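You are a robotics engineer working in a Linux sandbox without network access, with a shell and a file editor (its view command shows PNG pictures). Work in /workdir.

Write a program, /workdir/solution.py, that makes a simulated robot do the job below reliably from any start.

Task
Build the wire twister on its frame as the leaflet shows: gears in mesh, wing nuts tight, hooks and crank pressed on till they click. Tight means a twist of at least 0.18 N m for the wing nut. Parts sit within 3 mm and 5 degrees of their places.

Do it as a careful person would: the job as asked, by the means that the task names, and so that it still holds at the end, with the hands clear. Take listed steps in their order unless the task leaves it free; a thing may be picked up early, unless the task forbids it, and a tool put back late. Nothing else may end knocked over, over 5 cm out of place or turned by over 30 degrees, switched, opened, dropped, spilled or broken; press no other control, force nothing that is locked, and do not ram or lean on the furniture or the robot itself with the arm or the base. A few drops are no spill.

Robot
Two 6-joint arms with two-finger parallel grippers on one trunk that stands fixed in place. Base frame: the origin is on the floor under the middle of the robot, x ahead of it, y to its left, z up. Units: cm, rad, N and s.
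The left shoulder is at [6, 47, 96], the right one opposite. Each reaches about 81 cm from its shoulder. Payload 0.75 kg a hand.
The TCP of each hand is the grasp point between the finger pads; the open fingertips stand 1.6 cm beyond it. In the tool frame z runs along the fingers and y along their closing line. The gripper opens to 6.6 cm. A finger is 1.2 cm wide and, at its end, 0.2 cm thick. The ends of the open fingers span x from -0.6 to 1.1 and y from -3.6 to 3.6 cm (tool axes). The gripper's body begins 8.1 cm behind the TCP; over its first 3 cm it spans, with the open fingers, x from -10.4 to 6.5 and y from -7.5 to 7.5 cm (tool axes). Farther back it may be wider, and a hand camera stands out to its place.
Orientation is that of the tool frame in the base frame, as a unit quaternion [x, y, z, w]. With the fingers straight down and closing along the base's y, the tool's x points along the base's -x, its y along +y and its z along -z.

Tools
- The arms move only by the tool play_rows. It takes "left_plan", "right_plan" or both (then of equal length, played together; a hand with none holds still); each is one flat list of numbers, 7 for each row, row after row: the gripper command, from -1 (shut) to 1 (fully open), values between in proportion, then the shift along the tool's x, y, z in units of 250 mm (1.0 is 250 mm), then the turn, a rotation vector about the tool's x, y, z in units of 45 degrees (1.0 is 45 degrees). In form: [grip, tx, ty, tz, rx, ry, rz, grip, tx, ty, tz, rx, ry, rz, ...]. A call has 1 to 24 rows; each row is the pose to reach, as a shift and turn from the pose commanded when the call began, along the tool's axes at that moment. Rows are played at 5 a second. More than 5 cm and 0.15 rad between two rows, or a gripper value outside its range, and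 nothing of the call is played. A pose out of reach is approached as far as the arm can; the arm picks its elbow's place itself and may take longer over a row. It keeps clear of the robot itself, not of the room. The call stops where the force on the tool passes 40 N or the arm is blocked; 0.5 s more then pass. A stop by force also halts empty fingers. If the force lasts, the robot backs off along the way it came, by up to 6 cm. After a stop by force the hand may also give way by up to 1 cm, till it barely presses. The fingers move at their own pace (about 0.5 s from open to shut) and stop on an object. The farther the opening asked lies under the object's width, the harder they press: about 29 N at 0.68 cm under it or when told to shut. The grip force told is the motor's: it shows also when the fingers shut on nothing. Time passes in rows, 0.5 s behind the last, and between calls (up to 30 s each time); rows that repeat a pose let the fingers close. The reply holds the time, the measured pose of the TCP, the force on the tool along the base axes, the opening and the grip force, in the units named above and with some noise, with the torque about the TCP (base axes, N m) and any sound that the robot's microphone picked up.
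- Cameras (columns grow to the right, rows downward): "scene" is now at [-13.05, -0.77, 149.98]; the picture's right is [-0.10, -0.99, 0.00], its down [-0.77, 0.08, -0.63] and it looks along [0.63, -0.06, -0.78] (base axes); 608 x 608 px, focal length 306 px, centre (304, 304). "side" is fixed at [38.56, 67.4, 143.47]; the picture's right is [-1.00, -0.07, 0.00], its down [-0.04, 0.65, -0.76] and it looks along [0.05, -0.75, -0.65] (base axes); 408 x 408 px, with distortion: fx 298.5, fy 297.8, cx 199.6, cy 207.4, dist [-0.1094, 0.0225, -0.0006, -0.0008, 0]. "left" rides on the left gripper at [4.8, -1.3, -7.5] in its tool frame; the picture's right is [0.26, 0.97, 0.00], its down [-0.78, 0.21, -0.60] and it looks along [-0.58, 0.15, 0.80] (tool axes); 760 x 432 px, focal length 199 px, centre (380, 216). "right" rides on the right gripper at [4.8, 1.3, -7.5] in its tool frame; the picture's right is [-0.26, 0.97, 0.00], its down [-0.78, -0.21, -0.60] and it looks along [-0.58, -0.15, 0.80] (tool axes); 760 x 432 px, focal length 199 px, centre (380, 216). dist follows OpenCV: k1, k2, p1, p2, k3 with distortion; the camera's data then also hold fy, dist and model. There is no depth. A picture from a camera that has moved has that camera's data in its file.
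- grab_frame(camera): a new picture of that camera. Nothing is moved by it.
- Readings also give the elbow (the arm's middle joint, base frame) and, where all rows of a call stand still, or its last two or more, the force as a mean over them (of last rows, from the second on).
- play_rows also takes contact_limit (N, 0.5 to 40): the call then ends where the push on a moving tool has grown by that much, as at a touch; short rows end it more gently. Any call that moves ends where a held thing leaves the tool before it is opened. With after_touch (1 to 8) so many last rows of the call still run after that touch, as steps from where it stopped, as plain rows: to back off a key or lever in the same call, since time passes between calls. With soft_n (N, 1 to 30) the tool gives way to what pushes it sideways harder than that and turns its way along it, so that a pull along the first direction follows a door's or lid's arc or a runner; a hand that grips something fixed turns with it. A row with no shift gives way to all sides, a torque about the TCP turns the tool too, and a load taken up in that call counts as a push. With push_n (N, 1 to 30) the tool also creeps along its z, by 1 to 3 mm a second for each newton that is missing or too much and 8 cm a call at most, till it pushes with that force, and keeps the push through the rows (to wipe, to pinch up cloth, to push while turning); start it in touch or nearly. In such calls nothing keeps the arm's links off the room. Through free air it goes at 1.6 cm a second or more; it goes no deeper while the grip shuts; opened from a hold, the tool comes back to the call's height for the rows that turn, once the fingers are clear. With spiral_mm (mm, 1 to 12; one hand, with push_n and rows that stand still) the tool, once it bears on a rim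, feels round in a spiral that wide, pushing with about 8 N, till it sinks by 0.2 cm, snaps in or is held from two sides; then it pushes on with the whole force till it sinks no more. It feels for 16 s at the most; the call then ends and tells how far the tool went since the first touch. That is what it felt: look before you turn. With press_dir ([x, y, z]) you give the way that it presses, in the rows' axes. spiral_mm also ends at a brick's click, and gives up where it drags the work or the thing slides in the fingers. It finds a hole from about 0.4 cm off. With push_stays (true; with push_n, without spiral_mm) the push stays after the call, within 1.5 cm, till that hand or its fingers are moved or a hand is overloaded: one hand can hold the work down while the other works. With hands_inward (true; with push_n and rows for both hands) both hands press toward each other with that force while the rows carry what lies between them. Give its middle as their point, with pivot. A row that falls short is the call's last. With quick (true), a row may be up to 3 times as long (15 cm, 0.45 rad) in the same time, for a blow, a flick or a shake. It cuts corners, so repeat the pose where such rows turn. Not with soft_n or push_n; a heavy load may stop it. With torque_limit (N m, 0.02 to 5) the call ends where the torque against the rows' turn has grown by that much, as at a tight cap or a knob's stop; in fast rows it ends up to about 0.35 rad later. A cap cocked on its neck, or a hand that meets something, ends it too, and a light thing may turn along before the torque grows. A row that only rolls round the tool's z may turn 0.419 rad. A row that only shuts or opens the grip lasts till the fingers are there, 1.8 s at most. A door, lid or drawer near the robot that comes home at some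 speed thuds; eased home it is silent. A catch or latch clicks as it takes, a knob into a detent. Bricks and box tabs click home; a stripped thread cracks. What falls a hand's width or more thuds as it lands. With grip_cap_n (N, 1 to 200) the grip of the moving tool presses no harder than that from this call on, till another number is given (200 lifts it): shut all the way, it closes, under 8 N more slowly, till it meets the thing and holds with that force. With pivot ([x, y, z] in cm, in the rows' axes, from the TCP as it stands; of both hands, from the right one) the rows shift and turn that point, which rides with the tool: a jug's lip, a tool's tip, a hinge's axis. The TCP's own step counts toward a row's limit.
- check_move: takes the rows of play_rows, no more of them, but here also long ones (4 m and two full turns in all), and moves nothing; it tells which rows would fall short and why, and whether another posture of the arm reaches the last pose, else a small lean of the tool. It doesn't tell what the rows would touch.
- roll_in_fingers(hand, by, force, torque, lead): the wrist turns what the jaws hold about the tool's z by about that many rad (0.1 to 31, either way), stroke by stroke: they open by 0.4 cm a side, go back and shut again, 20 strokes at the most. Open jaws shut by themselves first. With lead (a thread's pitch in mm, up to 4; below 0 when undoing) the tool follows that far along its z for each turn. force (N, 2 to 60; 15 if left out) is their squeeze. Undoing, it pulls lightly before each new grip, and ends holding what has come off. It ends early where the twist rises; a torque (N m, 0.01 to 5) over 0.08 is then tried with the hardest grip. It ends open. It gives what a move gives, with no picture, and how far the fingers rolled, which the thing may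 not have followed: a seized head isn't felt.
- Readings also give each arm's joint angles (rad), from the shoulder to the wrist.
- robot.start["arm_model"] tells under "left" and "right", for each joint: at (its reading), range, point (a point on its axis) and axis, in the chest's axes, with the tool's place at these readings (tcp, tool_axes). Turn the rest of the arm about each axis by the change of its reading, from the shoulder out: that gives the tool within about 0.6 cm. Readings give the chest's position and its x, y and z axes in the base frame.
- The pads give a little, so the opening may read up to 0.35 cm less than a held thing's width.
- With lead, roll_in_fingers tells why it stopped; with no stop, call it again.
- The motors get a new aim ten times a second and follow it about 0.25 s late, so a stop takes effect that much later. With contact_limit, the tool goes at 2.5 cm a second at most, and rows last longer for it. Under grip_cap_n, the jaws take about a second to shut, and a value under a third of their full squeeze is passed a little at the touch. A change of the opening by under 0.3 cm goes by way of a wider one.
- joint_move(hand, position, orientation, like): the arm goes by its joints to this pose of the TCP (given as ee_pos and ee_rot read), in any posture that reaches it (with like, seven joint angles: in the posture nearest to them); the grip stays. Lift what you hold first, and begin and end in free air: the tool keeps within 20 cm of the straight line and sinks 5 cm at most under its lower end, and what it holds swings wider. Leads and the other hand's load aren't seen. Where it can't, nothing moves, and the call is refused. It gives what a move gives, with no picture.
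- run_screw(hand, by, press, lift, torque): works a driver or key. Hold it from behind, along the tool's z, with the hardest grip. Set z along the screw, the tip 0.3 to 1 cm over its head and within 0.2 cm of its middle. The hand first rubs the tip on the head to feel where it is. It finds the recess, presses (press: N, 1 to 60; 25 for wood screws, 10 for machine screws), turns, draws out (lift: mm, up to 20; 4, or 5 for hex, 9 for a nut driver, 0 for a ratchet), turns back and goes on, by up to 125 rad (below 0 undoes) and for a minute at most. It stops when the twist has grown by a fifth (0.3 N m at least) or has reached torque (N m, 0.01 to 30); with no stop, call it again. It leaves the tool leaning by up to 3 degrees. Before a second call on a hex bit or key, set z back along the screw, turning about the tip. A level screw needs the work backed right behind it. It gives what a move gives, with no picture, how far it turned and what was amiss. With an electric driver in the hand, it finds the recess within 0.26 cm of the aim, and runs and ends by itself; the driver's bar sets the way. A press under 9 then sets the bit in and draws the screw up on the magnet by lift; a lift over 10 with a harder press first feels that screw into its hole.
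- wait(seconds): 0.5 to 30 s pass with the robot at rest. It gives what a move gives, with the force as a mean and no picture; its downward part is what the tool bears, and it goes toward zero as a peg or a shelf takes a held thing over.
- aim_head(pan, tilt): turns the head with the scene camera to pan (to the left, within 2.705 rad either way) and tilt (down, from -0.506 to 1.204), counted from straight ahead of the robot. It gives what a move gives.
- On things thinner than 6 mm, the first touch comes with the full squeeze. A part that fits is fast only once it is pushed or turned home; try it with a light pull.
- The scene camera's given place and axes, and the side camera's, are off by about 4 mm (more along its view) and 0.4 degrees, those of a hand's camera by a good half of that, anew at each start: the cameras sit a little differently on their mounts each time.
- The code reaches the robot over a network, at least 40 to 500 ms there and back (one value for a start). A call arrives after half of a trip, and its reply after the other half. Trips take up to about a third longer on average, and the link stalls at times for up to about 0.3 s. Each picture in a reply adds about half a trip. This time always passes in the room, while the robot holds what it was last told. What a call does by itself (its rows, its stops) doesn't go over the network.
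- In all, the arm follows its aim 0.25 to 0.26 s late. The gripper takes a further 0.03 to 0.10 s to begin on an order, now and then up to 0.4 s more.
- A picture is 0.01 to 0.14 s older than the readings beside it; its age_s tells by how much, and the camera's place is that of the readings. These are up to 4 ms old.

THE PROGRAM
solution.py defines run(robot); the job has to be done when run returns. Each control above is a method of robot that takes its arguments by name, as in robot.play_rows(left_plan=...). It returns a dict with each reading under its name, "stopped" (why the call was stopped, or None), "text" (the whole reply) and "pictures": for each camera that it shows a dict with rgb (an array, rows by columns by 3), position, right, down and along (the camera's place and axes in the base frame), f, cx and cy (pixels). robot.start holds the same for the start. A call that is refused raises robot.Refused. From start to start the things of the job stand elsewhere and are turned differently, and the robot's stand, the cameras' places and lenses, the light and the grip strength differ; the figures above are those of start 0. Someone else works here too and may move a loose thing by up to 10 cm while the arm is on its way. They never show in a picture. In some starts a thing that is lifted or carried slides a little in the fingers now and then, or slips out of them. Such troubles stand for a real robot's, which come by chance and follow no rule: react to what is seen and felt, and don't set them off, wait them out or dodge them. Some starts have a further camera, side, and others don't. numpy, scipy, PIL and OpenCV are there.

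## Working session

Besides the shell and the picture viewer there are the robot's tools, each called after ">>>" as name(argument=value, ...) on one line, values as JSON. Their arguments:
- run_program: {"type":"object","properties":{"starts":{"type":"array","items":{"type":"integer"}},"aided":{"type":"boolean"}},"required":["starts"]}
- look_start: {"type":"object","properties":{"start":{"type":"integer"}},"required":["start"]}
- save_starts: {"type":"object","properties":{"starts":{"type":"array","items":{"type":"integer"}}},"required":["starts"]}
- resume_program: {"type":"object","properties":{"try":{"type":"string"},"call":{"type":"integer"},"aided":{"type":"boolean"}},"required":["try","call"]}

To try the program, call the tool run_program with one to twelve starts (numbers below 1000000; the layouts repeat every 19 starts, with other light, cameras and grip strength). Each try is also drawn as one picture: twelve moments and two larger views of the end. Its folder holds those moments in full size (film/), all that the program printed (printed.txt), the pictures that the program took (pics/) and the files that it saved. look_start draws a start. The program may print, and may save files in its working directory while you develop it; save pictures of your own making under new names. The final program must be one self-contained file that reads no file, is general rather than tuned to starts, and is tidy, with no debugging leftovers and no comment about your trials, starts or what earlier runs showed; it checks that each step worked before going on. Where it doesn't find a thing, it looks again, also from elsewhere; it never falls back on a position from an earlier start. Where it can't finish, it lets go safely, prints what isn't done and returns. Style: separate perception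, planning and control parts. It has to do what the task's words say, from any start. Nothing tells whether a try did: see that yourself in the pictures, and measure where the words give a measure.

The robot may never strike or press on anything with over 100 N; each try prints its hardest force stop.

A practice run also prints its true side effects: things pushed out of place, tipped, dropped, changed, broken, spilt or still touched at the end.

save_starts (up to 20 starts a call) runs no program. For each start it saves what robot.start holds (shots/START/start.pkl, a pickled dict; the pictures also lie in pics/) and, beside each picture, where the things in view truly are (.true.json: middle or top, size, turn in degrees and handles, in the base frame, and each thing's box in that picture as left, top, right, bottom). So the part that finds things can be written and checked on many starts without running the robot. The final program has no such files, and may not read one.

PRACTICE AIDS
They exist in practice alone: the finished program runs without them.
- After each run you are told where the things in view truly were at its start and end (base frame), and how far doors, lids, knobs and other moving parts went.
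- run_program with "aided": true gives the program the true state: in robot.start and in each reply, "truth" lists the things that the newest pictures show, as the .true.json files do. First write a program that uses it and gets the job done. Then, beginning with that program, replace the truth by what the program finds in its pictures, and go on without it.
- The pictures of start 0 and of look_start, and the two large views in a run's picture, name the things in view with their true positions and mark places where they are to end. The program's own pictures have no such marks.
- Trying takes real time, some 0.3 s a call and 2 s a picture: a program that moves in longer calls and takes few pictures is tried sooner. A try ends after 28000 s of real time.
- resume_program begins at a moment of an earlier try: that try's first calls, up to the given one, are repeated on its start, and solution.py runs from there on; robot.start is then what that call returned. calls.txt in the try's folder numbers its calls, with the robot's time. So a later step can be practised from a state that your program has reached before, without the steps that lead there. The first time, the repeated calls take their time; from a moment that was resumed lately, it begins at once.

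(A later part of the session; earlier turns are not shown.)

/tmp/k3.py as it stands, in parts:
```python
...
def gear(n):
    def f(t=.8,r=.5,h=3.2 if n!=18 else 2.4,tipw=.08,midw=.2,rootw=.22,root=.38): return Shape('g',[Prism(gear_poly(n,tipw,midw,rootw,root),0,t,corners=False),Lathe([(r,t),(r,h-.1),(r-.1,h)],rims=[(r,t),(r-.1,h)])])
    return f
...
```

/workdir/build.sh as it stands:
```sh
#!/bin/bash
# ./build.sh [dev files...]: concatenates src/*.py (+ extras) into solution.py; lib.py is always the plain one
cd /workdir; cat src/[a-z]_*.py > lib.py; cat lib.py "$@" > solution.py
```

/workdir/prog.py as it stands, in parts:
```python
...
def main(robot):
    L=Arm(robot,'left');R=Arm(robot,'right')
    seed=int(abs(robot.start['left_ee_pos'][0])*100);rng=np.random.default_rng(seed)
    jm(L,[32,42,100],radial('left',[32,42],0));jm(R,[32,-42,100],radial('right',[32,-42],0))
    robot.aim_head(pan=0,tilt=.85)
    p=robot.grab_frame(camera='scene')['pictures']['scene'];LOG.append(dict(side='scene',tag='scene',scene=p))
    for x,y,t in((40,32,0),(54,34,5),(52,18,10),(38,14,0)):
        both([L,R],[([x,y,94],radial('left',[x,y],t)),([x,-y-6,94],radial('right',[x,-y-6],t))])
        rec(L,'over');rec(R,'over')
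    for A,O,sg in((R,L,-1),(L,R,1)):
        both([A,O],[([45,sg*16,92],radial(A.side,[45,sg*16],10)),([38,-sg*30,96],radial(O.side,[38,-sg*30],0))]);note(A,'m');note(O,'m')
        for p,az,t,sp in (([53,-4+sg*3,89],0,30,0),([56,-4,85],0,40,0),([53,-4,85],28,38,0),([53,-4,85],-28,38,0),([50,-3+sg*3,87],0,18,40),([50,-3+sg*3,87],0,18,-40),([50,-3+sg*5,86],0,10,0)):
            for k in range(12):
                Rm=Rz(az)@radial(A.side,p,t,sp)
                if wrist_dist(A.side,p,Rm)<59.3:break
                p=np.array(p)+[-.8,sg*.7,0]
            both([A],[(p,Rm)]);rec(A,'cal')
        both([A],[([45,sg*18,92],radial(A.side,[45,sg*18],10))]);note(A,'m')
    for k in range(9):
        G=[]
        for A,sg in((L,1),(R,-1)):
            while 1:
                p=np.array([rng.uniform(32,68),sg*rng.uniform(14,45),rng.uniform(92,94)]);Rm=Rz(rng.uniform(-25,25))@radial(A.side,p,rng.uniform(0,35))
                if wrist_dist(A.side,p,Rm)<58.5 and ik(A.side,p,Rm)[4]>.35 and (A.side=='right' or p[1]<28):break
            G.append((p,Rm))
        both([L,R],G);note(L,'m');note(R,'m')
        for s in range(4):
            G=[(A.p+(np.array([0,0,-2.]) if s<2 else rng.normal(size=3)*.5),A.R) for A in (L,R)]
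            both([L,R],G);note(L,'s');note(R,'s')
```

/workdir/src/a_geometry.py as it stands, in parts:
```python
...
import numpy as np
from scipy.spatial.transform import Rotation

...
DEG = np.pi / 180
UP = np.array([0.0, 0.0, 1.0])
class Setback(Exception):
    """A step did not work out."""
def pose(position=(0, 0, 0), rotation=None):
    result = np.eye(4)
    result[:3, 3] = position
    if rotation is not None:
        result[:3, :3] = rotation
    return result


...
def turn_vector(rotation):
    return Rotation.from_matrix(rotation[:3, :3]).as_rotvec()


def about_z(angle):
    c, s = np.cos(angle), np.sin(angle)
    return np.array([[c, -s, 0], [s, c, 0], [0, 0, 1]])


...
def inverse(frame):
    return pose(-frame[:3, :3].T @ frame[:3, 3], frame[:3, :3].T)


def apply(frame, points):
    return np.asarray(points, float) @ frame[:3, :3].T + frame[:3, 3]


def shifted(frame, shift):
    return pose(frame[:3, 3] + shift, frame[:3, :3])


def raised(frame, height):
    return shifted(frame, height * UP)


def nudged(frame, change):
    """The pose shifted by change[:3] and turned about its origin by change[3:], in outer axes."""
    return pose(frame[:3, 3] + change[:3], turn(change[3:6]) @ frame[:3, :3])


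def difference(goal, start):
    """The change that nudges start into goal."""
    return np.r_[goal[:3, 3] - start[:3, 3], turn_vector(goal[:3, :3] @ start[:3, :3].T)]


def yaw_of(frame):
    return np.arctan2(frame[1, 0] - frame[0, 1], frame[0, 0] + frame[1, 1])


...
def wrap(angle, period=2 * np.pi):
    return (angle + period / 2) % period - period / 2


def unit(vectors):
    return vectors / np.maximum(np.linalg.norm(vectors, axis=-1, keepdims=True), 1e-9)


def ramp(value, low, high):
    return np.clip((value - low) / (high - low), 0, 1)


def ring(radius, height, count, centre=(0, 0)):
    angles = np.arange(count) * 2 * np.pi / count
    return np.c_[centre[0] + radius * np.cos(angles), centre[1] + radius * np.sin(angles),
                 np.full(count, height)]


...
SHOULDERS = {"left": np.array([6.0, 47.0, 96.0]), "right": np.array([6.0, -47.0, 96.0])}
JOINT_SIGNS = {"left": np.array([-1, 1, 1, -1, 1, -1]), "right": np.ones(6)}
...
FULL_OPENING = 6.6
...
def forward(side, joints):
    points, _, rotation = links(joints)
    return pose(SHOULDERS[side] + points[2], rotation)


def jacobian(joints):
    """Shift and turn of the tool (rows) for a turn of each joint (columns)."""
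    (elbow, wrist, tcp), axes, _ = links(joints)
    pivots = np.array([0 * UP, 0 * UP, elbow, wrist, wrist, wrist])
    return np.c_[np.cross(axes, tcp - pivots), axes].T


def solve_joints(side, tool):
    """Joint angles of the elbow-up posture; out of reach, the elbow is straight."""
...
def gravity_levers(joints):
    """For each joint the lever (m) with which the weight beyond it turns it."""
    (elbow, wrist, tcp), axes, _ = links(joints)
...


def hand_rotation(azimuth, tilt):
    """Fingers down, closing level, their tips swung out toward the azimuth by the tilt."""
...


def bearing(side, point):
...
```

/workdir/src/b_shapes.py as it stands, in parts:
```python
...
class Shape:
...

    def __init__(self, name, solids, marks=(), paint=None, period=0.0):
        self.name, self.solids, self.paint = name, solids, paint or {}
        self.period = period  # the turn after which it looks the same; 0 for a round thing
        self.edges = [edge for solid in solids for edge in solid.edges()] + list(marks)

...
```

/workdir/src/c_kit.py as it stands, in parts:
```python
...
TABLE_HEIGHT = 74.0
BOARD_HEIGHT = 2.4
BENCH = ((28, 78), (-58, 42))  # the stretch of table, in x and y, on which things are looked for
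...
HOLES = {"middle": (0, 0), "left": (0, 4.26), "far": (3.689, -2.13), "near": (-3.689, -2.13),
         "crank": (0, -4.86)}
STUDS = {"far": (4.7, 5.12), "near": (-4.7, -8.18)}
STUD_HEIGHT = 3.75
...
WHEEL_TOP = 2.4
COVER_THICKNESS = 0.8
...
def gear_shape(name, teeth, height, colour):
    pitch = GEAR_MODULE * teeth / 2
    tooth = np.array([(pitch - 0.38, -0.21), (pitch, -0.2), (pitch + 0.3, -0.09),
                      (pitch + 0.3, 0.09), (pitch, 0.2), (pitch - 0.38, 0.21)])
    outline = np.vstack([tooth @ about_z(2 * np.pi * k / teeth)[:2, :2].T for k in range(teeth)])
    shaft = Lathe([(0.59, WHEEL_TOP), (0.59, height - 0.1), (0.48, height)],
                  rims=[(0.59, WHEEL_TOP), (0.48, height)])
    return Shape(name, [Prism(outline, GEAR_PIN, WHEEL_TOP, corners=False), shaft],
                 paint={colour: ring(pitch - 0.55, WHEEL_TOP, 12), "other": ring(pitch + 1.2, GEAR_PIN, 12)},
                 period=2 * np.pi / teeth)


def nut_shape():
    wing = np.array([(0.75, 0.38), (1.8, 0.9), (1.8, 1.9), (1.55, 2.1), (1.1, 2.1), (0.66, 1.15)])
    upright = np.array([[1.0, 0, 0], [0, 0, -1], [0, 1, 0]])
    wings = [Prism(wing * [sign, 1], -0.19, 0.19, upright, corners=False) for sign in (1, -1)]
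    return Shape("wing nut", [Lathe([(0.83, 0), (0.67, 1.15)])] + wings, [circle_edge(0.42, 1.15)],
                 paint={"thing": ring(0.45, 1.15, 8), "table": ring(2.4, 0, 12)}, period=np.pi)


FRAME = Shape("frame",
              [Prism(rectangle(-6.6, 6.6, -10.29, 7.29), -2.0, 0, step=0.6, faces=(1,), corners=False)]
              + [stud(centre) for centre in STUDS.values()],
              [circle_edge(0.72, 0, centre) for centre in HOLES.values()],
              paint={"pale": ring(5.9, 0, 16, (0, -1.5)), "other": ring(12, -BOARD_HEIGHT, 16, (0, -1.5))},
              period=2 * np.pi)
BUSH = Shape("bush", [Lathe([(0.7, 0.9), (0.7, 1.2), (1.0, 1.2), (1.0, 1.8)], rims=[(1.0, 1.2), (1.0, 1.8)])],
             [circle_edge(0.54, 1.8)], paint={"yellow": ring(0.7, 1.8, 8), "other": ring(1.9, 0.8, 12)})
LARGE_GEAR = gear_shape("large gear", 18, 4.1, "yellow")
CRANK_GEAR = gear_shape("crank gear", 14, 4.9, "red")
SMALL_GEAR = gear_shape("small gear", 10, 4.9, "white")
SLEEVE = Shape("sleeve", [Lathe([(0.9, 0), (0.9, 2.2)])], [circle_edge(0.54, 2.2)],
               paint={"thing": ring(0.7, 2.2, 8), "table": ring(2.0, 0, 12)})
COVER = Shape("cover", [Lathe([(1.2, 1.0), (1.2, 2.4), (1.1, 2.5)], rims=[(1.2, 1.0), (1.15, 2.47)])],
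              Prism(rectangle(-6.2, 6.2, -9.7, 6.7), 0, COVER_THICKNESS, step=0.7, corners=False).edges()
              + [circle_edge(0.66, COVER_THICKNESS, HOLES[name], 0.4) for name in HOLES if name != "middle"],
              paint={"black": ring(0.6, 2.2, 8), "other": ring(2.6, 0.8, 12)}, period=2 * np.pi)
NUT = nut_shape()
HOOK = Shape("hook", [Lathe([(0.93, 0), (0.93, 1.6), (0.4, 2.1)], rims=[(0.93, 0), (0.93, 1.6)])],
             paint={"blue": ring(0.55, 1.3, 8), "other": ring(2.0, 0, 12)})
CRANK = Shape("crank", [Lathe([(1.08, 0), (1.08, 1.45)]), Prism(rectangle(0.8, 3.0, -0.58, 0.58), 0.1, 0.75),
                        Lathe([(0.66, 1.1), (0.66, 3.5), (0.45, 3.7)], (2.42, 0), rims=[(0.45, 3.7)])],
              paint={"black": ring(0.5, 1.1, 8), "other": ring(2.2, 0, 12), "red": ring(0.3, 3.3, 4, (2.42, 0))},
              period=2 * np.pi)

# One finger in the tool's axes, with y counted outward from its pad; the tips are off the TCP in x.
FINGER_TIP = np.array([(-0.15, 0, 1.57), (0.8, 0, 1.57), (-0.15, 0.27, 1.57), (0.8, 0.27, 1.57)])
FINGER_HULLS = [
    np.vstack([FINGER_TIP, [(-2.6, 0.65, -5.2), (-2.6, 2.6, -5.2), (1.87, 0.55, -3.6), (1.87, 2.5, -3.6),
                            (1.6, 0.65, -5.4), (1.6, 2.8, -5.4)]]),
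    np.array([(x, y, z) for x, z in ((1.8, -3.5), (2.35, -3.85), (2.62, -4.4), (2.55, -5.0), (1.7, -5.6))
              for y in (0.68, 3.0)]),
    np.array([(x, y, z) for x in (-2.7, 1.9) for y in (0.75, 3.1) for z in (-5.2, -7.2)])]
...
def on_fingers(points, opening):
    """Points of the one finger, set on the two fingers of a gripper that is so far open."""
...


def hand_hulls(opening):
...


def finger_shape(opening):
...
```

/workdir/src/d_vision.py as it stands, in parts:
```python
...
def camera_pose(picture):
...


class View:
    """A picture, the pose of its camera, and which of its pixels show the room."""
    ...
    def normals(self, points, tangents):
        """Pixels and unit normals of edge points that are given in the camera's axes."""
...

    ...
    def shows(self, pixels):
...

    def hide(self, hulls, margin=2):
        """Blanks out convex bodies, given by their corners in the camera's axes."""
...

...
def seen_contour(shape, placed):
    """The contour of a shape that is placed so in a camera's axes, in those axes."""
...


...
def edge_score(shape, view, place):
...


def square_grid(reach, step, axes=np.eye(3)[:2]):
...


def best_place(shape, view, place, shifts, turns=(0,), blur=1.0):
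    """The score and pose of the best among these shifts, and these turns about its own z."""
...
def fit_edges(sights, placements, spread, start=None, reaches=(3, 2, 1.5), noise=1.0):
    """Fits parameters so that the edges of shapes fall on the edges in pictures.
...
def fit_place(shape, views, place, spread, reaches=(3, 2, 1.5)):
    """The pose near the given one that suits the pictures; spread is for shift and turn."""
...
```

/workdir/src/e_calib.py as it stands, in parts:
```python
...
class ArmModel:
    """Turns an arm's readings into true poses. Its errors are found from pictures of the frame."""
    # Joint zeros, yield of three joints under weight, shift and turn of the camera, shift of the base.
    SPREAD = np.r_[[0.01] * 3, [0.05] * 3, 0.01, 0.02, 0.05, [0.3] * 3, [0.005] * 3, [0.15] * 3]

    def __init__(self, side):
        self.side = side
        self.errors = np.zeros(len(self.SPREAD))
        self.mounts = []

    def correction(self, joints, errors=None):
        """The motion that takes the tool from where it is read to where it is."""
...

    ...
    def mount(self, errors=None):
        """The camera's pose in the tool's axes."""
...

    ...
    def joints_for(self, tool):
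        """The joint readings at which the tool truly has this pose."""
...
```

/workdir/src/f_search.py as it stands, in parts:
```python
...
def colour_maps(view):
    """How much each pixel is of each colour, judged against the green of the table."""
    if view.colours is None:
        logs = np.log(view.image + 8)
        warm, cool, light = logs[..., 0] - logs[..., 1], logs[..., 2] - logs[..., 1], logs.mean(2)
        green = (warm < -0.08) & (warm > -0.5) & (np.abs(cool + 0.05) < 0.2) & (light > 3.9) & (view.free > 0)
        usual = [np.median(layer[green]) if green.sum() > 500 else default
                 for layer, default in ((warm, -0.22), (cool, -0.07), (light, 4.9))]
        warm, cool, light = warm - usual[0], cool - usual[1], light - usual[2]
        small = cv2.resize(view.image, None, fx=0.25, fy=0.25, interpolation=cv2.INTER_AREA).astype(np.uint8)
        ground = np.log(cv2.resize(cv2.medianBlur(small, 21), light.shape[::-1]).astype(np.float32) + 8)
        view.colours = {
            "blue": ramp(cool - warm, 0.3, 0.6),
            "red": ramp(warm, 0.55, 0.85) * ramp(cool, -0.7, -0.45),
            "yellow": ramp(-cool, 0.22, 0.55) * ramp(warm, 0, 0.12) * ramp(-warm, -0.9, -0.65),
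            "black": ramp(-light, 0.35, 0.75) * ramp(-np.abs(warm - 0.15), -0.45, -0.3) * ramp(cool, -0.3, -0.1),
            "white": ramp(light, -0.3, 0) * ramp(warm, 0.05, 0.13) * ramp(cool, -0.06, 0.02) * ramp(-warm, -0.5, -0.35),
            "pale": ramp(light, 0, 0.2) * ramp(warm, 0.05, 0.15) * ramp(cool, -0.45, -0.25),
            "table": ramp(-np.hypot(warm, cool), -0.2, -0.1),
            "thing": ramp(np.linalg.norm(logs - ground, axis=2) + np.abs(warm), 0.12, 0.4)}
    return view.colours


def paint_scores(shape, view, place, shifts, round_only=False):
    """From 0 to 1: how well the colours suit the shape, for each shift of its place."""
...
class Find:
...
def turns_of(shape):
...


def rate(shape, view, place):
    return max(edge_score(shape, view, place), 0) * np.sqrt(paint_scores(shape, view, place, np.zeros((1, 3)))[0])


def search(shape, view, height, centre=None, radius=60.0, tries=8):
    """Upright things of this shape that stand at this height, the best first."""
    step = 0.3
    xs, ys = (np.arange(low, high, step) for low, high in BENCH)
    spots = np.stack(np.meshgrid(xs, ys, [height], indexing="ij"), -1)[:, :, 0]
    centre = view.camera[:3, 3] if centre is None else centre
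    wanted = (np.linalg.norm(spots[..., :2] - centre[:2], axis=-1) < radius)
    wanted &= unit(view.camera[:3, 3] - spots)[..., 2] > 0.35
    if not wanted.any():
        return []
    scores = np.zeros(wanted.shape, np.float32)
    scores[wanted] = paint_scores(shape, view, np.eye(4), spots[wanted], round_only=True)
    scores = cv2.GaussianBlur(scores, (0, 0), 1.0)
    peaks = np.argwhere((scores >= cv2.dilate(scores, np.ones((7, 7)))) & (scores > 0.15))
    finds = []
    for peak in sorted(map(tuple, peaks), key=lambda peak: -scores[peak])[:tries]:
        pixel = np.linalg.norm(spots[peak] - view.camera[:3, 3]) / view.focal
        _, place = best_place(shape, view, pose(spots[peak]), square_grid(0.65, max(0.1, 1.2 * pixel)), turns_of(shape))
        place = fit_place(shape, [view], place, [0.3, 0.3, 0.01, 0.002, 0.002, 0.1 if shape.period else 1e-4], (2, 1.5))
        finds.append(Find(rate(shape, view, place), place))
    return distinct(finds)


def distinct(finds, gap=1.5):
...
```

```bash
cd /workdir; python3 - <<'E'
import re
s=open('src/b_shapes.py').read()
s=s.replace('''    def __init__(self, name, solids, marks=(), paint=None, period=0.0):
        self.name, self.solids, self.paint = name, solids, paint or {}
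        self.period = period  # the turn after which it looks the same; 0 for a round thing
''','''    def __init__(self, name, solids, marks=(), paint=None, period=0.0, slack=0.65, clarity=0.75):
        self.name, self.solids, self.paint = name, solids, paint or {}
        self.period = period  # the turn after which it looks the same; 0 for a round thing
        self.slack = slack  # how far from its origin the middle of its colour may seem to be
        self.clarity = clarity  # the share of its edges and colours that a good picture shows
''')
open('src/b_shapes.py','w').write(s)
s=open('src/c_kit.py').read()
s=s.replace('period=2 * np.pi / teeth)','period=2 * np.pi / teeth, slack=0.4 + 0.25 * pitch, clarity=0.55)')
s=s.replace('paint={"thing": ring(0.45, 1.15, 8), "table": ring(2.4, 0, 12)}, period=np.pi)','paint={"steel": ring(0.45, 1.15, 8), "table": ring(2.4, 0, 12)}, period=np.pi, slack=0.9, clarity=0.55)')
s=s.replace('"thing": ring(0.7','"steel": ring(0.7')
s=s.replace('''(0, -1.5))},
              period=2 * np.pi)''','''(0, -1.5))},
              period=2 * np.pi, slack=3.5, clarity=0.7)''')
s=s.replace('"other": ring(2.6, 0.8, 12)}, period=2 * np.pi)','"other": ring(2.6, 0.8, 12)},\n              period=2 * np.pi, clarity=0.5)')
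s=s.replace('''(2.42, 0))},
              period=2 * np.pi)''','''(2.42, 0))},
              period=2 * np.pi, slack=1.4, clarity=0.62)''')
s=s.replace('BOARD_HEIGHT = 2.4','BOARD_HEIGHT = 2.6')
s=s.replace('''# One finger in''','''
@dataclass(eq=False)
class Kind:
    """A sort of part, and how it is taken and put in."""
    shape: Shape
    count: int
    rest: float  # height of its underside over the table where it is laid out
    width: float  # between the fingers
    tips: float  # height of the fingertips over its underside when they hold it
    depth: float  # how far it slides into or onto its place
    pillars: tuple  # upright cylinders (x, y, radius, height) that it fills
    sideways: float = None  # how far the hand's azimuth may be from its own x (None: any way)
    facing: float = 0.0  # the turn from its own x to that azimuth

    @property
    def height(self):
        return max(pillar[3] for pillar in self.pillars)


BUSHES = Kind(BUSH, 5, 0.6, 2.0, 1.3, 1.2, ((0, 0, 1.0, 1.8),))
LARGE_GEARS = Kind(LARGE_GEAR, 1, 0.6, 1.2, 2.65, 1.6, ((0, 0, 3.0, WHEEL_TOP), (0, 0, 0.6, 4.1)))
CRANK_GEARS = Kind(CRANK_GEAR, 1, 0.6, 1.2, 3.0, 1.6, ((0, 0, 2.4, WHEEL_TOP), (0, 0, 0.6, 4.9)))
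SMALL_GEARS = Kind(SMALL_GEAR, 3, 0.6, 1.2, 3.0, 1.6, ((0, 0, 1.8, WHEEL_TOP), (0, 0, 0.6, 4.9)))
SLEEVES = Kind(SLEEVE, 2, 0, 1.8, 0.9, STUD_HEIGHT, ((0, 0, 0.9, 2.2),))
COVERS = Kind(COVER, 1, 0, 2.4, 1.15, 1.7, ((0, 0, 1.2, 2.5), (0, -1.5, 9.0, COVER_THICKNESS)))
NUTS = Kind(NUT, 2, 0, 3.6, 0.6, 0.0, ((0, 0, 0.85, 1.15), (1.2, 0, 0.6, 2.1), (-1.2, 0, 0.6, 2.1)), 0.0, np.pi / 2)
HOOKS = Kind(HOOK, 3, 0, 1.86, 0.4, 0.9, ((0, 0, 0.93, 2.1), (0, 0, 0.75, 4.1)))
CRANKS = Kind(CRANK, 1, 0, 2.16, 0.35, 0.9, ((0, 0, 1.08, 1.45), (1.5, 0, 0.65, 0.75), (2.42, 0, 0.7, 3.7)), 15 * DEG)
KINDS = (BUSHES, LARGE_GEARS, CRANK_GEARS, SMALL_GEARS, SLEEVES, COVERS, NUTS, HOOKS, CRANKS)


@dataclass(eq=False)
class Part:
    kind: Kind
    place: np.ndarray
    score: float = 1.0


# One finger in''')
open('src/c_kit.py','w').write(s)
s=open('src/f_search.py').read()
s=s.replace('''            "thing": ramp(np.linalg.norm(logs - ground, axis=2) + np.abs(warm), 0.12, 0.4)}''','''            "steel": (ramp(np.linalg.norm(logs - ground, axis=2) + np.abs(warm), 0.12, 0.4)
                      * ramp(-np.hypot(warm - 0.12, cool - 0.03), -0.45, -0.28))}''')
s=s.replace('''    return max(edge_score(shape, view, place), 0) * np.sqrt(paint_scores(shape, view, place, np.zeros((1, 3)))[0])''','''    """About 1 where the picture shows the shape at this place."""
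    colours = paint_scores(shape, view, place, np.zeros((1, 3)))[0]
    return max(edge_score(shape, view, place), 0) * np.sqrt(colours) / shape.clarity''')
a=s.index('        pixel = np.linalg.norm(spots[peak]');b=s.index('    return distinct(finds)')
s=s[:a]+'''        finds.append(locate(shape, view, pose(spots[peak]), shape.slack, turns_of(shape)))
'''+s[b:]
s=s.replace('''def search(shape''','''def locate(shape, view, place, reach, turns=(0,)):
    """The best upright place of the shape within this reach of the given one, at its height."""
    step = max(0.1, 1.2 * np.linalg.norm(place[:3, 3] - view.camera[:3, 3]) / view.focal)
    _, place = best_place(shape, view, place, square_grid(reach, step), turns)
    place = fit_place(shape, [view], place, [0.3, 0.3, 0.01, 0.002, 0.002, 0.1 if shape.period else 1e-4], (2, 2, 1.5))
    return Find(rate(shape, view, place), place)


def search(shape''')
s+='''def take_stock(views, kinds, table):
    """The loose parts of these kinds that the views show; each spot goes to the kind that suits it best."""
    parts = [Part(kind, find.place, find.score) for kind in kinds for view in views
             for find in search(kind.shape, view, table + kind.rest, radius=32, tries=kind.count + 3)
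             if find.score > 0.5]
    parts = distinct(parts, 2.2)
    return [part for kind in kinds for part in [part for part in parts if part.kind is kind][:kind.count]]


'''
open('src/f_search.py','w').write(s)
E
cat >> src/e_calib.py <<'E'
@dataclass
class Shot:
    """A picture from a hand's camera, with the readings that it was taken at."""
    model: ArmModel
    picture: dict
    joints: np.ndarray
    opening: float

    def camera(self, errors=None):
        return self.model.camera(self.joints, camera_pose(self.picture), errors)

    def tool(self):
        return self.camera() @ inverse(self.model.mount())

    def view(self):
        view = View(self.picture, self.camera())
        view.hide([apply(inverse(self.model.mount()), hull) for hull in hand_hulls(self.opening)])
        return view


class Calibration:
    """Fits the errors of both arms, and the pose of the frame, to pictures of the bare frame."""

    def __init__(self, models, frame):
        self.models, self.first_guess, self.frame = models, frame, frame
        self.sightings = []

    def fit_fingers(self, shot):
        """Finds the camera's shift on its mount from where it sees the open fingers."""
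        model, shape = shot.model, finger_shape(shot.opening)
        view = View(shot.picture, model.mount())
        _, place = best_place(shape, view, np.eye(4), square_grid(0.75, 0.075, np.eye(3)))
        place = fit_place(shape, [view], place, [0.3] * 3 + [1e-4] * 3)
        if edge_score(shape, view, place) > 0.6:
            model.errors[9:12] -= view.camera[:3, :3].T @ place[:3, 3]

    def add(self, shot):
        """Takes in a picture if it shows the frame, and brings that arm's errors roughly in line."""
        view = shot.view()
        earlier = [(other, seen) for other, seen in self.sightings if other.model is shot.model]
        reach = 4.5 if len(earlier) < 2 else 2.0
        _, place = best_place(FRAME, view, self.frame, square_grid(reach, 0.2), np.arange(-9, 10, 3) * DEG, 2.0)
        place = fit_place(FRAME, [view], place, [1, 1, 1, 0.05, 0.05, 0.05], (6, 4, 3, 2, 2))
        if edge_score(FRAME, view, place) < 0.65:
            return False
        self.sightings.append((shot, inverse(view.camera) @ place))
        probes, start = ring(5, 0, 4), shot.model.errors.copy()
        spread = ArmModel.SPREAD * np.where(np.arange(len(start)) // 3 == 3, 0.1, 1)
        expected = np.where(np.arange(len(start)) // 3 == 3, start, 0)

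        def misses(errors):
            apart = [apply(other.camera(errors) @ seen, probes) - apply(self.frame, probes)
                     for other, seen in earlier + self.sightings[-1:]]
            return np.r_[np.ravel(apart) / 0.1, (errors - expected) / spread]

        shot.model.errors = least_squares(misses, start, x_scale=spread, max_nfev=8).x
        return True

    def finish(self):
        """Fits everything to all the edges at once; returns the worst agreement of a picture."""
        shots = [shot for shot, _ in self.sightings]
        views = [shot.view() for shot in shots]
        sights = ([(FRAME, view) for view in views]
                  + [(finger_shape(shot.opening), View(shot.picture, np.eye(4))) for shot in shots[::2]])

        def split(values):
            errors = dict(zip(self.models, values[:-4].reshape(len(self.models), -1)))
            return errors, nudged(self.first_guess, np.r_[values[-4:-1], 0, 0, values[-1]])

        def placements(values):
            errors, frame = split(values)
            mounts = {model: inverse(model.mount(errors[model])) for model in self.models}
            return ([inverse(shot.camera(errors[shot.model])) @ frame for shot in shots]
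                    + [mounts[shot.model] for shot in shots[::2]])

        spread = np.r_[np.tile(ArmModel.SPREAD, len(self.models)), 1, 1, 0.2, 0.05]
        start = np.concatenate([model.errors for model in self.models] + [np.zeros(4)])
        errors, self.frame = split(fit_edges(sights, placements, spread, start, (4, 3, 2, 2, 1.5), noise=2.0))
        for model in self.models:
            model.errors = errors[model]
        return min(edge_score(FRAME, shot.view(), self.frame) for shot in shots)


E
sed -i 's/^from scipy.spatial.transform import Rotation/from scipy.optimize import least_squares\nfrom scipy.spatial.transform import Rotation/' src/a_geometry.py
cat > src/g_planning.py <<'E'
# ======================================================================================
# Planning: which hand holds a part, and how
# ======================================================================================

SPARE_OPENING = 1.3
GRIPPER_BODY = np.array([(x, y, -8.1) for x in (-10.4, -5, 0, 3) for y in np.linspace(-7.5, 7.5, 9)]
                        + [(6.5, y, -8.1) for y in np.linspace(-3.5, 3.5, 5)])
FINGER_SKIN = np.array([a + (b - a) * share for hull in FINGER_HULLS[:2] for a, b in itertools.combinations(hull, 2)
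                        for share in (0, 0.25, 0.5, 0.75, 1)])
FINGER_SKIN = np.unique(np.round(FINGER_SKIN / 0.2), axis=0) * 0.2


def posture_cost(model, tool):
    """Nothing for an easy posture, more near a limit or a straight wrist, infinite out of reach."""
    joints = model.joints_for(tool)
    room = min((joints[2] - 0.53) / 0.2, (1.2 - joints[1]) / 0.08, (joints[4] - 0.2) / 0.25,
               (1.75 - joints[4]) / 0.2, (1.9 - abs(joints[3])) / 0.6, (2.8 - abs(joints[5])) / 0.5)
    return np.inf if room < 0 else (1 - min(room, 1)) ** 2


def pillars_of(parts):
    """Rows of x, y, radius and top of the upright cylinders that these parts fill."""
    rows = [np.r_[apply(part.place, (x, y, 0))[:2], radius, part.place[2, 3] + height]
            for part in parts for x, y, radius, height in part.kind.pillars]
    return np.reshape(rows, (-1, 4))


def clearance(tool, opening, pillars):
    """The least distance between the hand and these cylinders."""
    pillars = pillars[np.linalg.norm(pillars[:, :2] - tool[:2, 3], axis=1) < 16 + pillars[:, 2]]
    if not len(pillars):
        return np.inf
    points = apply(tool, np.vstack(on_fingers(FINGER_SKIN, opening) + [GRIPPER_BODY]))
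    points = points[points[:, 2] < pillars[:, 3].max() + 2, None]
    beside = np.linalg.norm(points[..., :2] - pillars[:, :2], axis=-1) - pillars[:, 2]
    return np.maximum(beside, points[..., 2] - pillars[:, 3]).min(initial=np.inf)


def grasp_pose(kind, position, azimuth, tilt):
    """The tool's pose with the pads on the axis of an upright part that stands at this position."""
    rotation = hand_rotation(azimuth, tilt)
    lowest = FINGER_TIP[1]
    on_axis = FINGER_TIP[:2].mean(0) + [0.3 * np.sin(tilt), 0, 0]
    offset = np.r_[-(rotation @ on_axis)[:2], kind.tips - (rotation @ lowest)[2]]
    return pose(position + offset, rotation)


def grasp_cost(model, kind, position, azimuth, tilt, pillars):
    tool = grasp_pose(kind, position, azimuth, tilt)
    cost = posture_cost(model, tool)
    if np.isfinite(cost):
        cost = max(cost, posture_cost(model, raised(tool, 6)))
    if not np.isfinite(cost):
        return cost
    room = clearance(tool, kind.width + SPARE_OPENING, pillars)
    return np.inf if room < 0.15 else cost + 2 * (1 - min(room, 1)) ** 2 + 0.1 * wrap(azimuth - bearing(model.side, position)) ** 2


def pick_azimuths(part, side, turn_needed, place_azimuth):
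    """The azimuths from which a part may be taken, if it is to be turned by so much on its way."""
    kind, ahead = part.kind, bearing(side, part.place[:3, 3])
    if turn_needed is not None:
        period = kind.shape.period
        options = ahead + wrap(place_azimuth - turn_needed - ahead, period) + period * np.arange(-3, 4)
    elif kind.sideways is not None:
        along = ahead + wrap(yaw_of(part.place) + kind.facing - ahead, np.pi)
        options = np.unique(np.add.outer(along + np.pi * np.arange(-1, 2), kind.sideways * np.arange(-1, 2)))
    else:
        options = ahead + np.arange(-90, 91, 15) * DEG
    return [azimuth for azimuth in options if abs(azimuth - ahead) < 105 * DEG]


@dataclass
class Transfer:
    part: Part
    side: str
    tilt: float
    pick_azimuth: float
    place_azimuth: float
    cost: float


def plan_transfer(model, part, goal, pillars, keyed):
    """The cheapest way for this arm to bring the part to the goal, turned as the goal is if keyed."""
    best = None
    turn_needed = yaw_of(goal) - yaw_of(part.place) if keyed else None
    for tilt in np.arange(0, 46, 3) * DEG:
        tilt_cost = 2.5 * tilt ** 2
        if best and best.cost < tilt_cost:
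            break
        picks = {}
        for place_azimuth in bearing(model.side, goal[:3, 3]) + np.arange(-60, 61, 10) * DEG:
            place_cost = tilt_cost + grasp_cost(model, part.kind, goal[:3, 3], place_azimuth, tilt, pillars)
            if place_cost >= (best.cost if best else np.inf):
                continue
            for azimuth in pick_azimuths(part, model.side, turn_needed, place_azimuth):
                key = round(azimuth / (3 * DEG))
                if key not in picks:
                    picks[key] = grasp_cost(model, part.kind, part.place[:3, 3], azimuth, tilt, pillars)
                if place_cost + picks[key] < (best.cost if best else np.inf):
                    best = Transfer(part, model.side, tilt, azimuth, place_azimuth, place_cost + picks[key])
    return best


def viewing_pose(model, target, rotation, distance):
    """A pose from which the camera sees the target just below the fingertips, drawn in till in reach."""
    camera = model.mount()
    ray = camera[:3, :3] @ unit(np.array([0, -0.33, 1]))
    tool = pose(target - rotation @ (camera[:3, 3] + distance * ray), rotation)
    inward = unit(np.r_[(SHOULDERS[model.side] - target)[:2], 0])
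    for _ in range(30):
        joints = model.joints_for(tool)
        if joints[2] > 0.55 and joints[1] < 1.19:
            break
        tool = shifted(tool, 0.6 * inward)
    return tool


E
cat > src/h_control.py <<'E'
# ======================================================================================
# Control: one soft arm
# ======================================================================================

def between(start, end, share):
    return nudged(start, share * difference(end, start))


def straight(start, end, step=2.5):
    """Poses along a straight line, the last steps shorter."""
    change = difference(end, start)
    count = int(max(np.linalg.norm(change[:3]) / step, np.linalg.norm(change[3:]) / 0.09)) + 1
    return [nudged(start, share * change) for share in eased(count)]


def eased(count):
    return np.r_[np.arange(1, count), count - 0.3, count] / count


class Arm:
    """Moves the true tool along given poses, making up for the sag and friction of the joints."""
    SAG = np.array([0, 0.045, 0.022, 0.025, 0.025, 0])  # rad for each metre of gravity lever
    FRICTION = np.array([0.002, 0.004, 0.0075, 0.0025, 0.003, 0.0025])  # rad of lag
    LOAD_FRICTION = np.array([0, 0.022, 0, 0, 0, 0])  # more lag for each metre of gravity lever
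    STIFFNESS = np.array([300, 300, 300, 60, 60, 60])  # N m / rad
    MAX_ROWS = 24

    def __init__(self, robot, side):
        self.robot, self.side = robot, side
        self.model = ArmModel(side)
        self.grip = FULL_OPENING
        self.extra_lag = np.zeros((2, 6))  # learnt, for each joint turning up and turning down
        self.take_in(robot.start)
        self.aim = self.read
        self.model.mounts.append(inverse(self.read) @ camera_pose(robot.start["pictures"][side]))

    def take_in(self, reply):
        self.reply = reply
        self.joints = np.array(reply[f"{self.side}_joint angles"])[[0, 1, 3, 4, 5, 6]] * JOINT_SIGNS[self.side]
        self.read = pose(reply[f"{self.side}_ee_pos"], Rotation.from_quat(reply[f"{self.side}_ee_rot"]).as_matrix())
        self.opening = reply[f"{self.side}_opening"]
        self.force = np.array(reply.get(f"{self.side}_mean force", reply[f"{self.side}_ft_force"]))
        if reply["stopped"]:
            self.aim = self.read

    @property
    def tool(self):
        return self.model.correction(self.joints) @ self.read

    def shoot(self):
        picture = self.robot.grab_frame(camera=self.side)["pictures"][self.side]
        if len(self.model.mounts) < 8:
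            self.model.mounts.append(inverse(self.read) @ camera_pose(picture))
        return Shot(self.model, picture, self.joints, self.opening)

    def aim_for(self, joints, heading=np.zeros(6), push=None):
        """The pose to command so that joints that turn this way come to these readings and push so."""
        levers = gravity_levers(joints)
        lag = self.FRICTION + self.LOAD_FRICTION * np.abs(levers) + np.where(heading > 0, *self.extra_lag)
        aim = joints - self.SAG * levers + heading * lag
        if push is not None:
            aim = aim + jacobian(joints)[:3].T @ push / 100 / self.STIFFNESS
        return forward(self.side, aim)

    def play(self, aims, **options):
        """Commands these poses, five a second, with further ones where a step is too long."""
        rows, last = [], self.aim
        for aim in aims:
            change = difference(aim, last)
            count = int(max(np.linalg.norm(change[:3]) / 4.8, np.linalg.norm(change[3:]) / 0.145)) + 1
            rows += [nudged(last, change * (k + 1) / count) for k in range(count)]
            last = aim
        for first in range(0, len(rows), self.MAX_ROWS):
            chunk, plan = rows[first:first + self.MAX_ROWS], []
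            for row in chunk:
                step = inverse(self.aim) @ row
                plan += [2 * self.grip / FULL_OPENING - 1, *(step[:3, 3] / 25), *(turn_vector(step) / (np.pi / 4))]
            reply = self.robot.play_rows(**{f"{self.side}_plan": [float(value) for value in plan]}, **options)
            self.aim = chunk[-1]
            self.take_in(reply)
            if reply["stopped"]:
                return False
        return True

    def trace(self, path, pushes=None, dwell=2, **options):
        """Follows a list of joint readings. Without pushes the joints are left relaxed at its end."""
        aims, heading, last = [], np.zeros(6), solve_joints(self.side, self.read)
        for index, joints in enumerate(path):
            heading = np.clip(heading + (joints - last) / 0.001, -1, 1)
            aims.append(self.aim_for(joints, heading, None if pushes is None else pushes[index]))
            last = joints
        aims += aims[-1:] * dwell
        if pushes is None:
            aims.append(self.aim_for(last))
        return self.play(aims, **options), heading

    def move(self, *goals, step=2.5, **options):
        """Goes through these true poses on straight lines."""
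        poses = [tool for start, end in zip((self.tool,) + goals, goals) for tool in straight(start, end, step)]
        return self.trace([self.model.joints_for(tool) for tool in poses], **options)[0]

    def travel(self, goal, height):
        """Goes up to the given height, across by the joints, and down to the goal."""
        up, over = (raised(tool, max(0, height - tool[2, 3])) for tool in (self.tool, goal))
        path = [self.model.joints_for(tool) for tool in straight(self.tool, up)]
        start, end = path[-1], self.model.joints_for(over)
        count = int(max(np.linalg.norm(difference(over, up)[:3]) / 3.5, np.abs(end - start).max() / 0.11)) + 1
        for share in eased(count):
            joints = start + share * (end - start)
            tool = self.model.correction(joints) @ forward(self.side, joints)
            if tool[2, 3] < height - 0.3:
                joints = self.model.joints_for(raised(tool, height - tool[2, 3]))
            path.append(joints)
        path += [self.model.joints_for(tool) for tool in straight(over, goal)]
        if not self.trace(path)[0]:
            raise Setback(f"the {self.side} arm was stopped on its way")

    def jump(self, goal):
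        """Goes to a pose in free air by the robot's own joint move, which also resets the aim."""
        aim = self.aim_for(self.model.joints_for(goal))
        like = np.insert(solve_joints(self.side, aim) * JOINT_SIGNS[self.side], 2, 0)
        reply = self.robot.joint_move(hand=self.side, position=aim[:3, 3].tolist(), like=like.tolist(),
                                      orientation=Rotation.from_matrix(aim[:3, :3]).as_quat().tolist())
        self.aim = aim
        self.take_in(reply)

    def miss(self, goal):
        return difference(goal, self.tool)

    def settle(self, goal, level=0.04, height=0.1, tries=6):
        """Steps toward a pose close by till the tool is within these distances of it."""
        for _ in range(tries):
            miss = self.miss(goal)
            if np.linalg.norm(miss[:2]) < level and abs(miss[2]) < height and np.linalg.norm(miss[3:]) < 0.7 * DEG:
                return True
            start, target = solve_joints(self.side, self.read), self.model.joints_for(goal)
            free, heading = self.trace([start + share * (target - start) for share in eased(int(np.linalg.norm(miss[:3]) / 0.7) + 1)])
            if not free:
                return False
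            short = (target - solve_joints(self.side, self.read)) * heading
            for row, sign in enumerate((1, -1)):
                self.extra_lag[row] += 0.7 * np.clip(short, -0.005, 0.005) * (heading * sign > 0.5)
            self.extra_lag = np.clip(self.extra_lag, -0.01, 0.012)
        return False

    def set_grip(self, opening):
        self.grip = float(np.clip(opening, 0, FULL_OPENING))
        self.play([self.aim] * 2)


E
cat > src/i_job.py <<'E'
# ======================================================================================
# The job
# ======================================================================================

class Job:
    # Azimuth off the arm's bearing, tilt and roll (degrees) and distance of the looks at the frame.
    FRAME_LOOKS = ((0, 30, 0, 22), (0, 20, 40, 20), (0, 12, 0, 19), (0, 20, -40, 20),
                   (-28, 38, 0, 18), (0, 40, 0, 16), (28, 38, 0, 18))

    def __init__(self, robot):
        self.robot = robot
        self.arms = {side: Arm(robot, side) for side in SHOULDERS}
        self.frame = None
        self.table = TABLE_HEIGHT
        self.loose, self.built = [], []

    # ---- getting to know the bench ----

    def park(self, arm):
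        spot = np.array([32, 42 * np.sign(SHOULDERS[arm.side][1]), self.table + 26])
        if np.linalg.norm(arm.tool[:3, 3] - spot) > 3:
            if arm.tool[2, 3] < self.table + 17:
                arm.move(raised(arm.tool, self.table + 18 - arm.tool[2, 3]))
            arm.jump(pose(spot, hand_rotation(bearing(arm.side, spot), 0)))

    def use(self, side):
        for arm in self.arms.values():
            if arm.side != side:
                self.park(arm)
        return self.arms.get(side)

    def scene_view(self, pan=0.0):
        self.use(None)
        self.robot.aim_head(pan=pan, tilt=0.85)
        picture = self.robot.grab_frame(camera="scene")["pictures"]["scene"]
        return View(picture, camera_pose(picture))

    def find_frame(self):
        for pan in (0.0, -0.3, 0.3):
            finds = search(FRAME, self.scene_view(pan), self.table + BOARD_HEIGHT, radius=200, tries=4)
            if finds and finds[0].score > 0.55:
                return finds[0].place
        raise Setback("the frame was not found")

    def calibrate(self):
        calibration = Calibration([arm.model for arm in self.arms.values()], self.find_frame())
        middle = apply(calibration.frame, (0, -1, 0))
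        for side in self.arms:
            arm, used = self.use(side), 0
            for azimuth, tilt, roll, distance in self.FRAME_LOOKS:
                rotation = hand_rotation(bearing(side, middle) + azimuth * DEG, tilt * DEG) @ about_z(roll * DEG)
                arm.travel(viewing_pose(arm.model, middle, rotation, distance), self.table + 11)
                shot = arm.shoot()
                if not used:
                    calibration.fit_fingers(shot)
                used += calibration.add(shot)
            if used < 5:
                raise Setback(f"the {side} camera did not see the frame well enough")
        agreement = calibration.finish()
        note("calibrated", agreement, calibration.frame[:3, 3], yaw_of(calibration.frame) / DEG)
        self.frame = calibration.frame
        self.table = self.frame[2, 3] - BOARD_HEIGHT

    def missing(self, kinds):
        return [kind for kind in kinds if sum(part.kind is kind for part in self.loose + self.built) < kind.count]

    def survey(self):
        """Looks over the bench from above till every part has been seen."""
        views = []
        for offset in (0, 12, -12):
            for side, y in (("right", -29 + offset), ("left", 19 + offset)):
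                arm = self.use(side)
                arm.grip = 0
                for x, tilt in ((38, 0), (48, 7), (55, 20)):
                    arm.travel(pose((x, y, self.table + 21), hand_rotation(0, tilt * DEG)), self.table + 20)
                    views.append(arm.shoot().view())
            self.loose = take_stock(views, KINDS, self.table)
            note("stock", [(p.kind.shape.name[:6], *p.place[:2, 3].round(1), round(p.score, 2)) for p in self.loose])
            if not self.missing(KINDS):
                return

    # ---- taking a part and putting it in ----

    def pillars(self, without=None):
        studs = [np.r_[apply(self.frame, (x, y, 0))[:2], 0.4, self.frame[2, 3] + STUD_HEIGHT] for x, y in STUDS.values()]
        return np.vstack(studs + [pillars_of([part for part in self.loose + self.built if part is not without])])

    def safe_height(self):
        """For the TCP: over everything, with a part hanging below it."""
        return self.pillars()[:, 3].max() + 6.5

    def plan(self, kind, goal, keyed):
        options = []
        for part in self.loose:
            if part.kind is kind:
                pillars = self.pillars(without=part)
                pillars = pillars[np.linalg.norm(pillars[:, :2] - goal[:2, 3], axis=1) > 0.5]
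                options += [plan_transfer(arm.model, part, goal, pillars, keyed) for arm in self.arms.values()]
        options = [option for option in options if option]
        return min(options, key=lambda option: option.cost) if options else None

    def pick(self, transfer):
        """Takes the part; returns its pose in the tool's axes."""
        part, kind, arm = transfer.part, transfer.part.kind, self.use(transfer.side)
        shape, planned_yaw = kind.shape, yaw_of(part.place)
        spread = [0.3, 0.3, 0.1, 0.002, 0.002, 0.1 if shape.period else 1e-4]

        def grasp():
            turned = wrap(yaw_of(part.place) - planned_yaw, shape.period) if shape.period else 0
            return grasp_pose(kind, part.place[:3, 3], transfer.pick_azimuth + turned, transfer.tilt)

        arm.grip = kind.width + SPARE_OPENING
        middle = raised(part.place, kind.tips)[:3, 3]
        arm.travel(viewing_pose(arm.model, middle, grasp()[:3, :3], 17), self.safe_height())
        views = [arm.shoot().view()]
        find = locate(shape, views[0], part.place, 1.0, np.arange(-9, 10, 3) * DEG if shape.period else (0,))
        note("look", find.score, difference(find.place, part.place), draw=(shape, views[0], find.place))
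        if find.score < 0.5:
            raise Setback(f"the {shape.name} is gone")
        part.place = find.place
        hover = min(kind.height, 2.6 + kind.tips) - kind.tips + 0.9
        arm.move(raised(grasp(), hover + 1), raised(grasp(), hover))
        views.append(arm.shoot().view())
        part.place = fit_place(shape, views, locate(shape, views[1], part.place, 0.4).place, spread)
        note("hover", [rate(shape, view, part.place) for view in views], difference(part.place, find.place), part.place[:3, 3],
             draw=(shape, views[1], part.place))
        arm.settle(raised(grasp(), hover - 0.6), 0.1, 0.3, 3)
        arm.settle(raised(grasp(), 0.25), 0.1, 0.2, 3)
        arm.settle(grasp(), 0.08, 0.07, 4)
        note("grasp miss", arm.miss(grasp()))
        arm.set_grip(0)
        held = inverse(arm.tool) @ part.place
        note("closed", arm.opening, arm.miss(grasp()), held[:3, 3])
        if abs(arm.opening - kind.width + 0.1) > 0.35:
            raise Setback(f"the fingers missed the {shape.name}")
        held[1, 3] = 0
        self.loose.remove(part)
        arm.move(raised(arm.tool, 2.2), step=0.8)
        return held

    def check_held(self, arm, kind, held):
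        shot = arm.shoot()
        shot.opening = max(shot.opening, kind.width)
        view, tool = shot.view(), shot.tool()
        shape = kind.shape
        _, place = best_place(shape, view, tool @ held, square_grid(0.3, 0.06, [tool[:3, 0]]), blur=0.8)
        place = fit_place(shape, [view], place, [0.1, 0.1, 0.03, 0.002, 0.002, 0.03 if shape.period else 1e-4], (2, 1.5, 1.5))
        note("held", edge_score(shape, view, place), (inverse(tool) @ place)[:3, 3] - held[:3, 3],
             difference(place, tool @ held), draw=(shape, view, place))
        return inverse(tool) @ place

    def put_in(self, transfer, held, goal, keyed):
        kind, arm = transfer.part.kind, self.arms[transfer.side]
        if not keyed:
            nominal = grasp_pose(kind, goal[:3, 3], transfer.place_azimuth, transfer.tilt)
            goal = pose(goal[:3, 3], about_z(yaw_of(nominal @ held)))
        arm.travel(raised(goal @ inverse(held), kind.depth + 1.2), self.safe_height())
        held = self.check_held(arm, kind, held)
        seat = goal @ inverse(held)
        arm.settle(raised(seat, kind.depth + 0.6), 0.08, 0.2, 3)
        arm.settle(raised(seat, kind.depth + 0.2), 0.035, 0.1, 5)
        note("mouth miss", arm.miss(raised(seat, kind.depth + 0.2)))
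        path = [arm.model.joints_for(tool) for tool in straight(arm.tool, seat, 0.25)]
        arm.trace(path, [-2 * UP * (k + 1) / len(path) for k in range(len(path))])
        note("pressed", arm.miss(seat), arm.force, arm.reply["text"].split("\n")[-1][:0])
        for radius in (0.1, 0.2, 0.3):
            if arm.miss(seat)[2] > -0.12:
                break
            now = raised(seat, -arm.miss(seat)[2] - 0.2)
            path = [arm.model.joints_for(shifted(now, offset)) for offset in np.vstack([ring(radius, 0, 8)] * 2 + [np.zeros((1, 3))])]
            path += [arm.model.joints_for(tool) for tool in straight(now, seat, 0.4)]
            arm.trace(path, [-4 * UP] * len(path))
            note("wiggled", arm.miss(seat), arm.force)
        self.check_held(arm, kind, held)
        arm.trace([solve_joints(arm.side, arm.read)])
        arm.set_grip(kind.width + SPARE_OPENING)
        arm.move(raised(arm.tool, 4), step=1.2)
        view = arm.shoot().view()
        find = locate(kind.shape, view, goal, 0.3)
        note("placed", find.score, difference(find.place, goal), draw=(kind.shape, view, find.place))
        self.built.append(Part(kind, pose(goal[:3, 3], find.place[:3, :3])))

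    def install(self, kind, spot, height, yaw=None):
        goal = self.frame @ pose((*spot, height), about_z(yaw or 0))
        transfer = self.plan(kind, goal, yaw is not None)
        if transfer is None:
            raise Setback(f"no hand can bring a {kind.shape.name} to its place")
        note("PLAN", kind.shape.name, spot, transfer.side, np.array([transfer.tilt, transfer.pick_azimuth, transfer.place_azimuth]) / DEG, transfer.cost)
        self.put_in(transfer, self.pick(transfer), goal, yaw is not None)

    def meshing_yaw(self, kind, spot):
        """The turn on the frame at which a gear on this spot meshes with the large gear."""
        large = next(part for part in self.built if part.kind is LARGE_GEARS)
        toward, period = np.arctan2(spot[1], spot[0]), kind.shape.period
        phase = (yaw_of(large.place) - yaw_of(self.frame) - toward) / LARGE_GEAR.period
        return toward + np.pi + (0.5 - phase) * period

    def build(self):
        self.calibrate()
        self.survey()
        for name in ("crank", "far", "middle", "near", "left"):
            self.install(BUSHES, HOLES[name], -1.2)
        self.install(LARGE_GEARS, HOLES["middle"], -1.0)
        for kind, name in ((CRANK_GEARS, "crank"), (SMALL_GEARS, "left"), (SMALL_GEARS, "far"), (SMALL_GEARS, "near")):
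            self.install(kind, HOLES[name], -1.0, self.meshing_yaw(kind, HOLES[name]))


def run(robot):
    Job(robot).build()
E
cat > dev.py <<'E'


# ---------------- development hooks (not part of the final program) ----------------
import pickle as _pk, traceback as _tb, time as _time
np.set_printoptions(precision=2, suppress=True, linewidth=220)
_LOG = open("log.txt", "w"); _N = [0, 0]; _JOB = []; _SHOTS = []; _MOVES = []
def _fmt(a):
    if isinstance(a, np.ndarray) and a.shape == (6,): return "[%.1f %.1f %.1f mm %.1f %.1f %.1f deg]" % (*(a[:3] * 10), *(a[3:] / DEG))
    if isinstance(a, (float, np.floating)): return "%.2f" % a
    if isinstance(a, (list, tuple)): return "(" + " ".join(map(_fmt, a)) + ")"
    return str(a)
def note(*a, draw=None):
    tag = ""
    if draw is not None:
        shape, view, place = draw; _N[1] += 1; tag = " #%d" % _N[1]
        uv, _ = view.normals(*seen_contour(shape, inverse(view.camera) @ place))
        h = int(np.clip(np.abs(uv - np.median(uv, 0)).max() + 16, 40, 160)); c = np.clip(np.median(uv, 0), 0, view.image.shape[1::-1]).round().astype(int); o = c - h; s = 240 / (2 * h)
        im = cv2.copyMakeBorder(np.clip(view.image, 0, 255).astype("u1")[..., ::-1], 200, 200, 200, 200, 0)[o[1] + 200:o[1] + 200 + 2 * h, o[0] + 200:o[0] + 200 + 2 * h]
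        im = cv2.resize((255 * (im / 255.) ** .8).astype("u1"), (240, 240), interpolation=cv2.INTER_CUBIC)
        for p, ok in zip(uv, view.shows(uv)):
            x, y = ((p - o) * s).astype(int)
            if 0 <= x < 240 and 0 <= y < 240: im[y:y + 2, x:x + 1] = (255, 0, 255) if ok else (255, 255, 0)
        im = im[::-1, ::-1].copy(); cv2.putText(im, "%d %s" % (_N[1], a[0]), (2, 12), 0, .42, (0, 255, 255), 1); cv2.imwrite("d%03d.png" % _N[1], im)
        _SHOTS.append(dict(n=_N[1], tag=a[0], shape=shape.name, place=place, camera=view.camera, call=getattr(view, "call", None), side=getattr(view, "side", None), opening=getattr(view, "opening", None)))
    _LOG.write("c%d " % _N[0] + " ".join(map(_fmt, a)) + tag + "\n"); _LOG.flush()
class _Counted:
    def __init__(s, r): s._r = r; s.start = r.start; s.Refused = r.Refused
    def __getattr__(s, k):
        f = getattr(s._r, k)
        def g(**kw):
            _N[0] += 1; r = f(**kw)
            extra = [l for l in r.get("text", "").split("\n") if l and not l.startswith(("left_", "right_", "chest", "head", "time")) and k != "grab_frame"]
            if extra: note("  TEXT", k, " | ".join(extra)[:400])
            if "pictures" in r and k == "grab_frame":
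                for p in r["pictures"].values(): p["call"] = _N[0]
            return r
        return g
_view = Shot.view
def _shot_view(s):
    v = _view(s); v.call, v.side, v.opening = s.picture.get("call"), s.model.side, s.opening; return v
Shot.view = _shot_view
_trace = Arm.trace
def _tr(s, path, pushes=None, **k):
    q0 = solve_joints(s.side, s.read); r = _trace(s, path, pushes, **k)
    _MOVES.append(dict(call=_N[0], side=s.side, q0=q0, target=path[-1], n=len(path), q=solve_joints(s.side, s.read), heading=r[1], push=None if pushes is None else pushes[-1], lag=s.extra_lag.copy(), aim=solve_joints(s.side, s.aim), F=s.force, t=s.reply["time"]))
    return r
Arm.trace = _tr
_init = Job.__init__
def _jinit(s, robot): _JOB.append(s); _init(s, robot)
Job.__init__ = _jinit
_run = run
def run(robot):
    try:
        (globals().get("experiment") or _run)(_Counted(robot))
    except Exception:
        note(_tb.format_exc()); print(_tb.format_exc()[-300:])
    finally:
        j = _JOB[0]
        _pk.dump(dict(shots=_SHOTS, moves=_MOVES, frame=j.frame, models={k: (a.model.errors, a.model.mounts) for k, a in j.arms.items()}), open("dev.pkl", "wb"))
E
./build.sh dev.py; python3 -c "import solution; print(len(solution.FINGER_SKIN))"; rm -f log.txt
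```

```text
234
```

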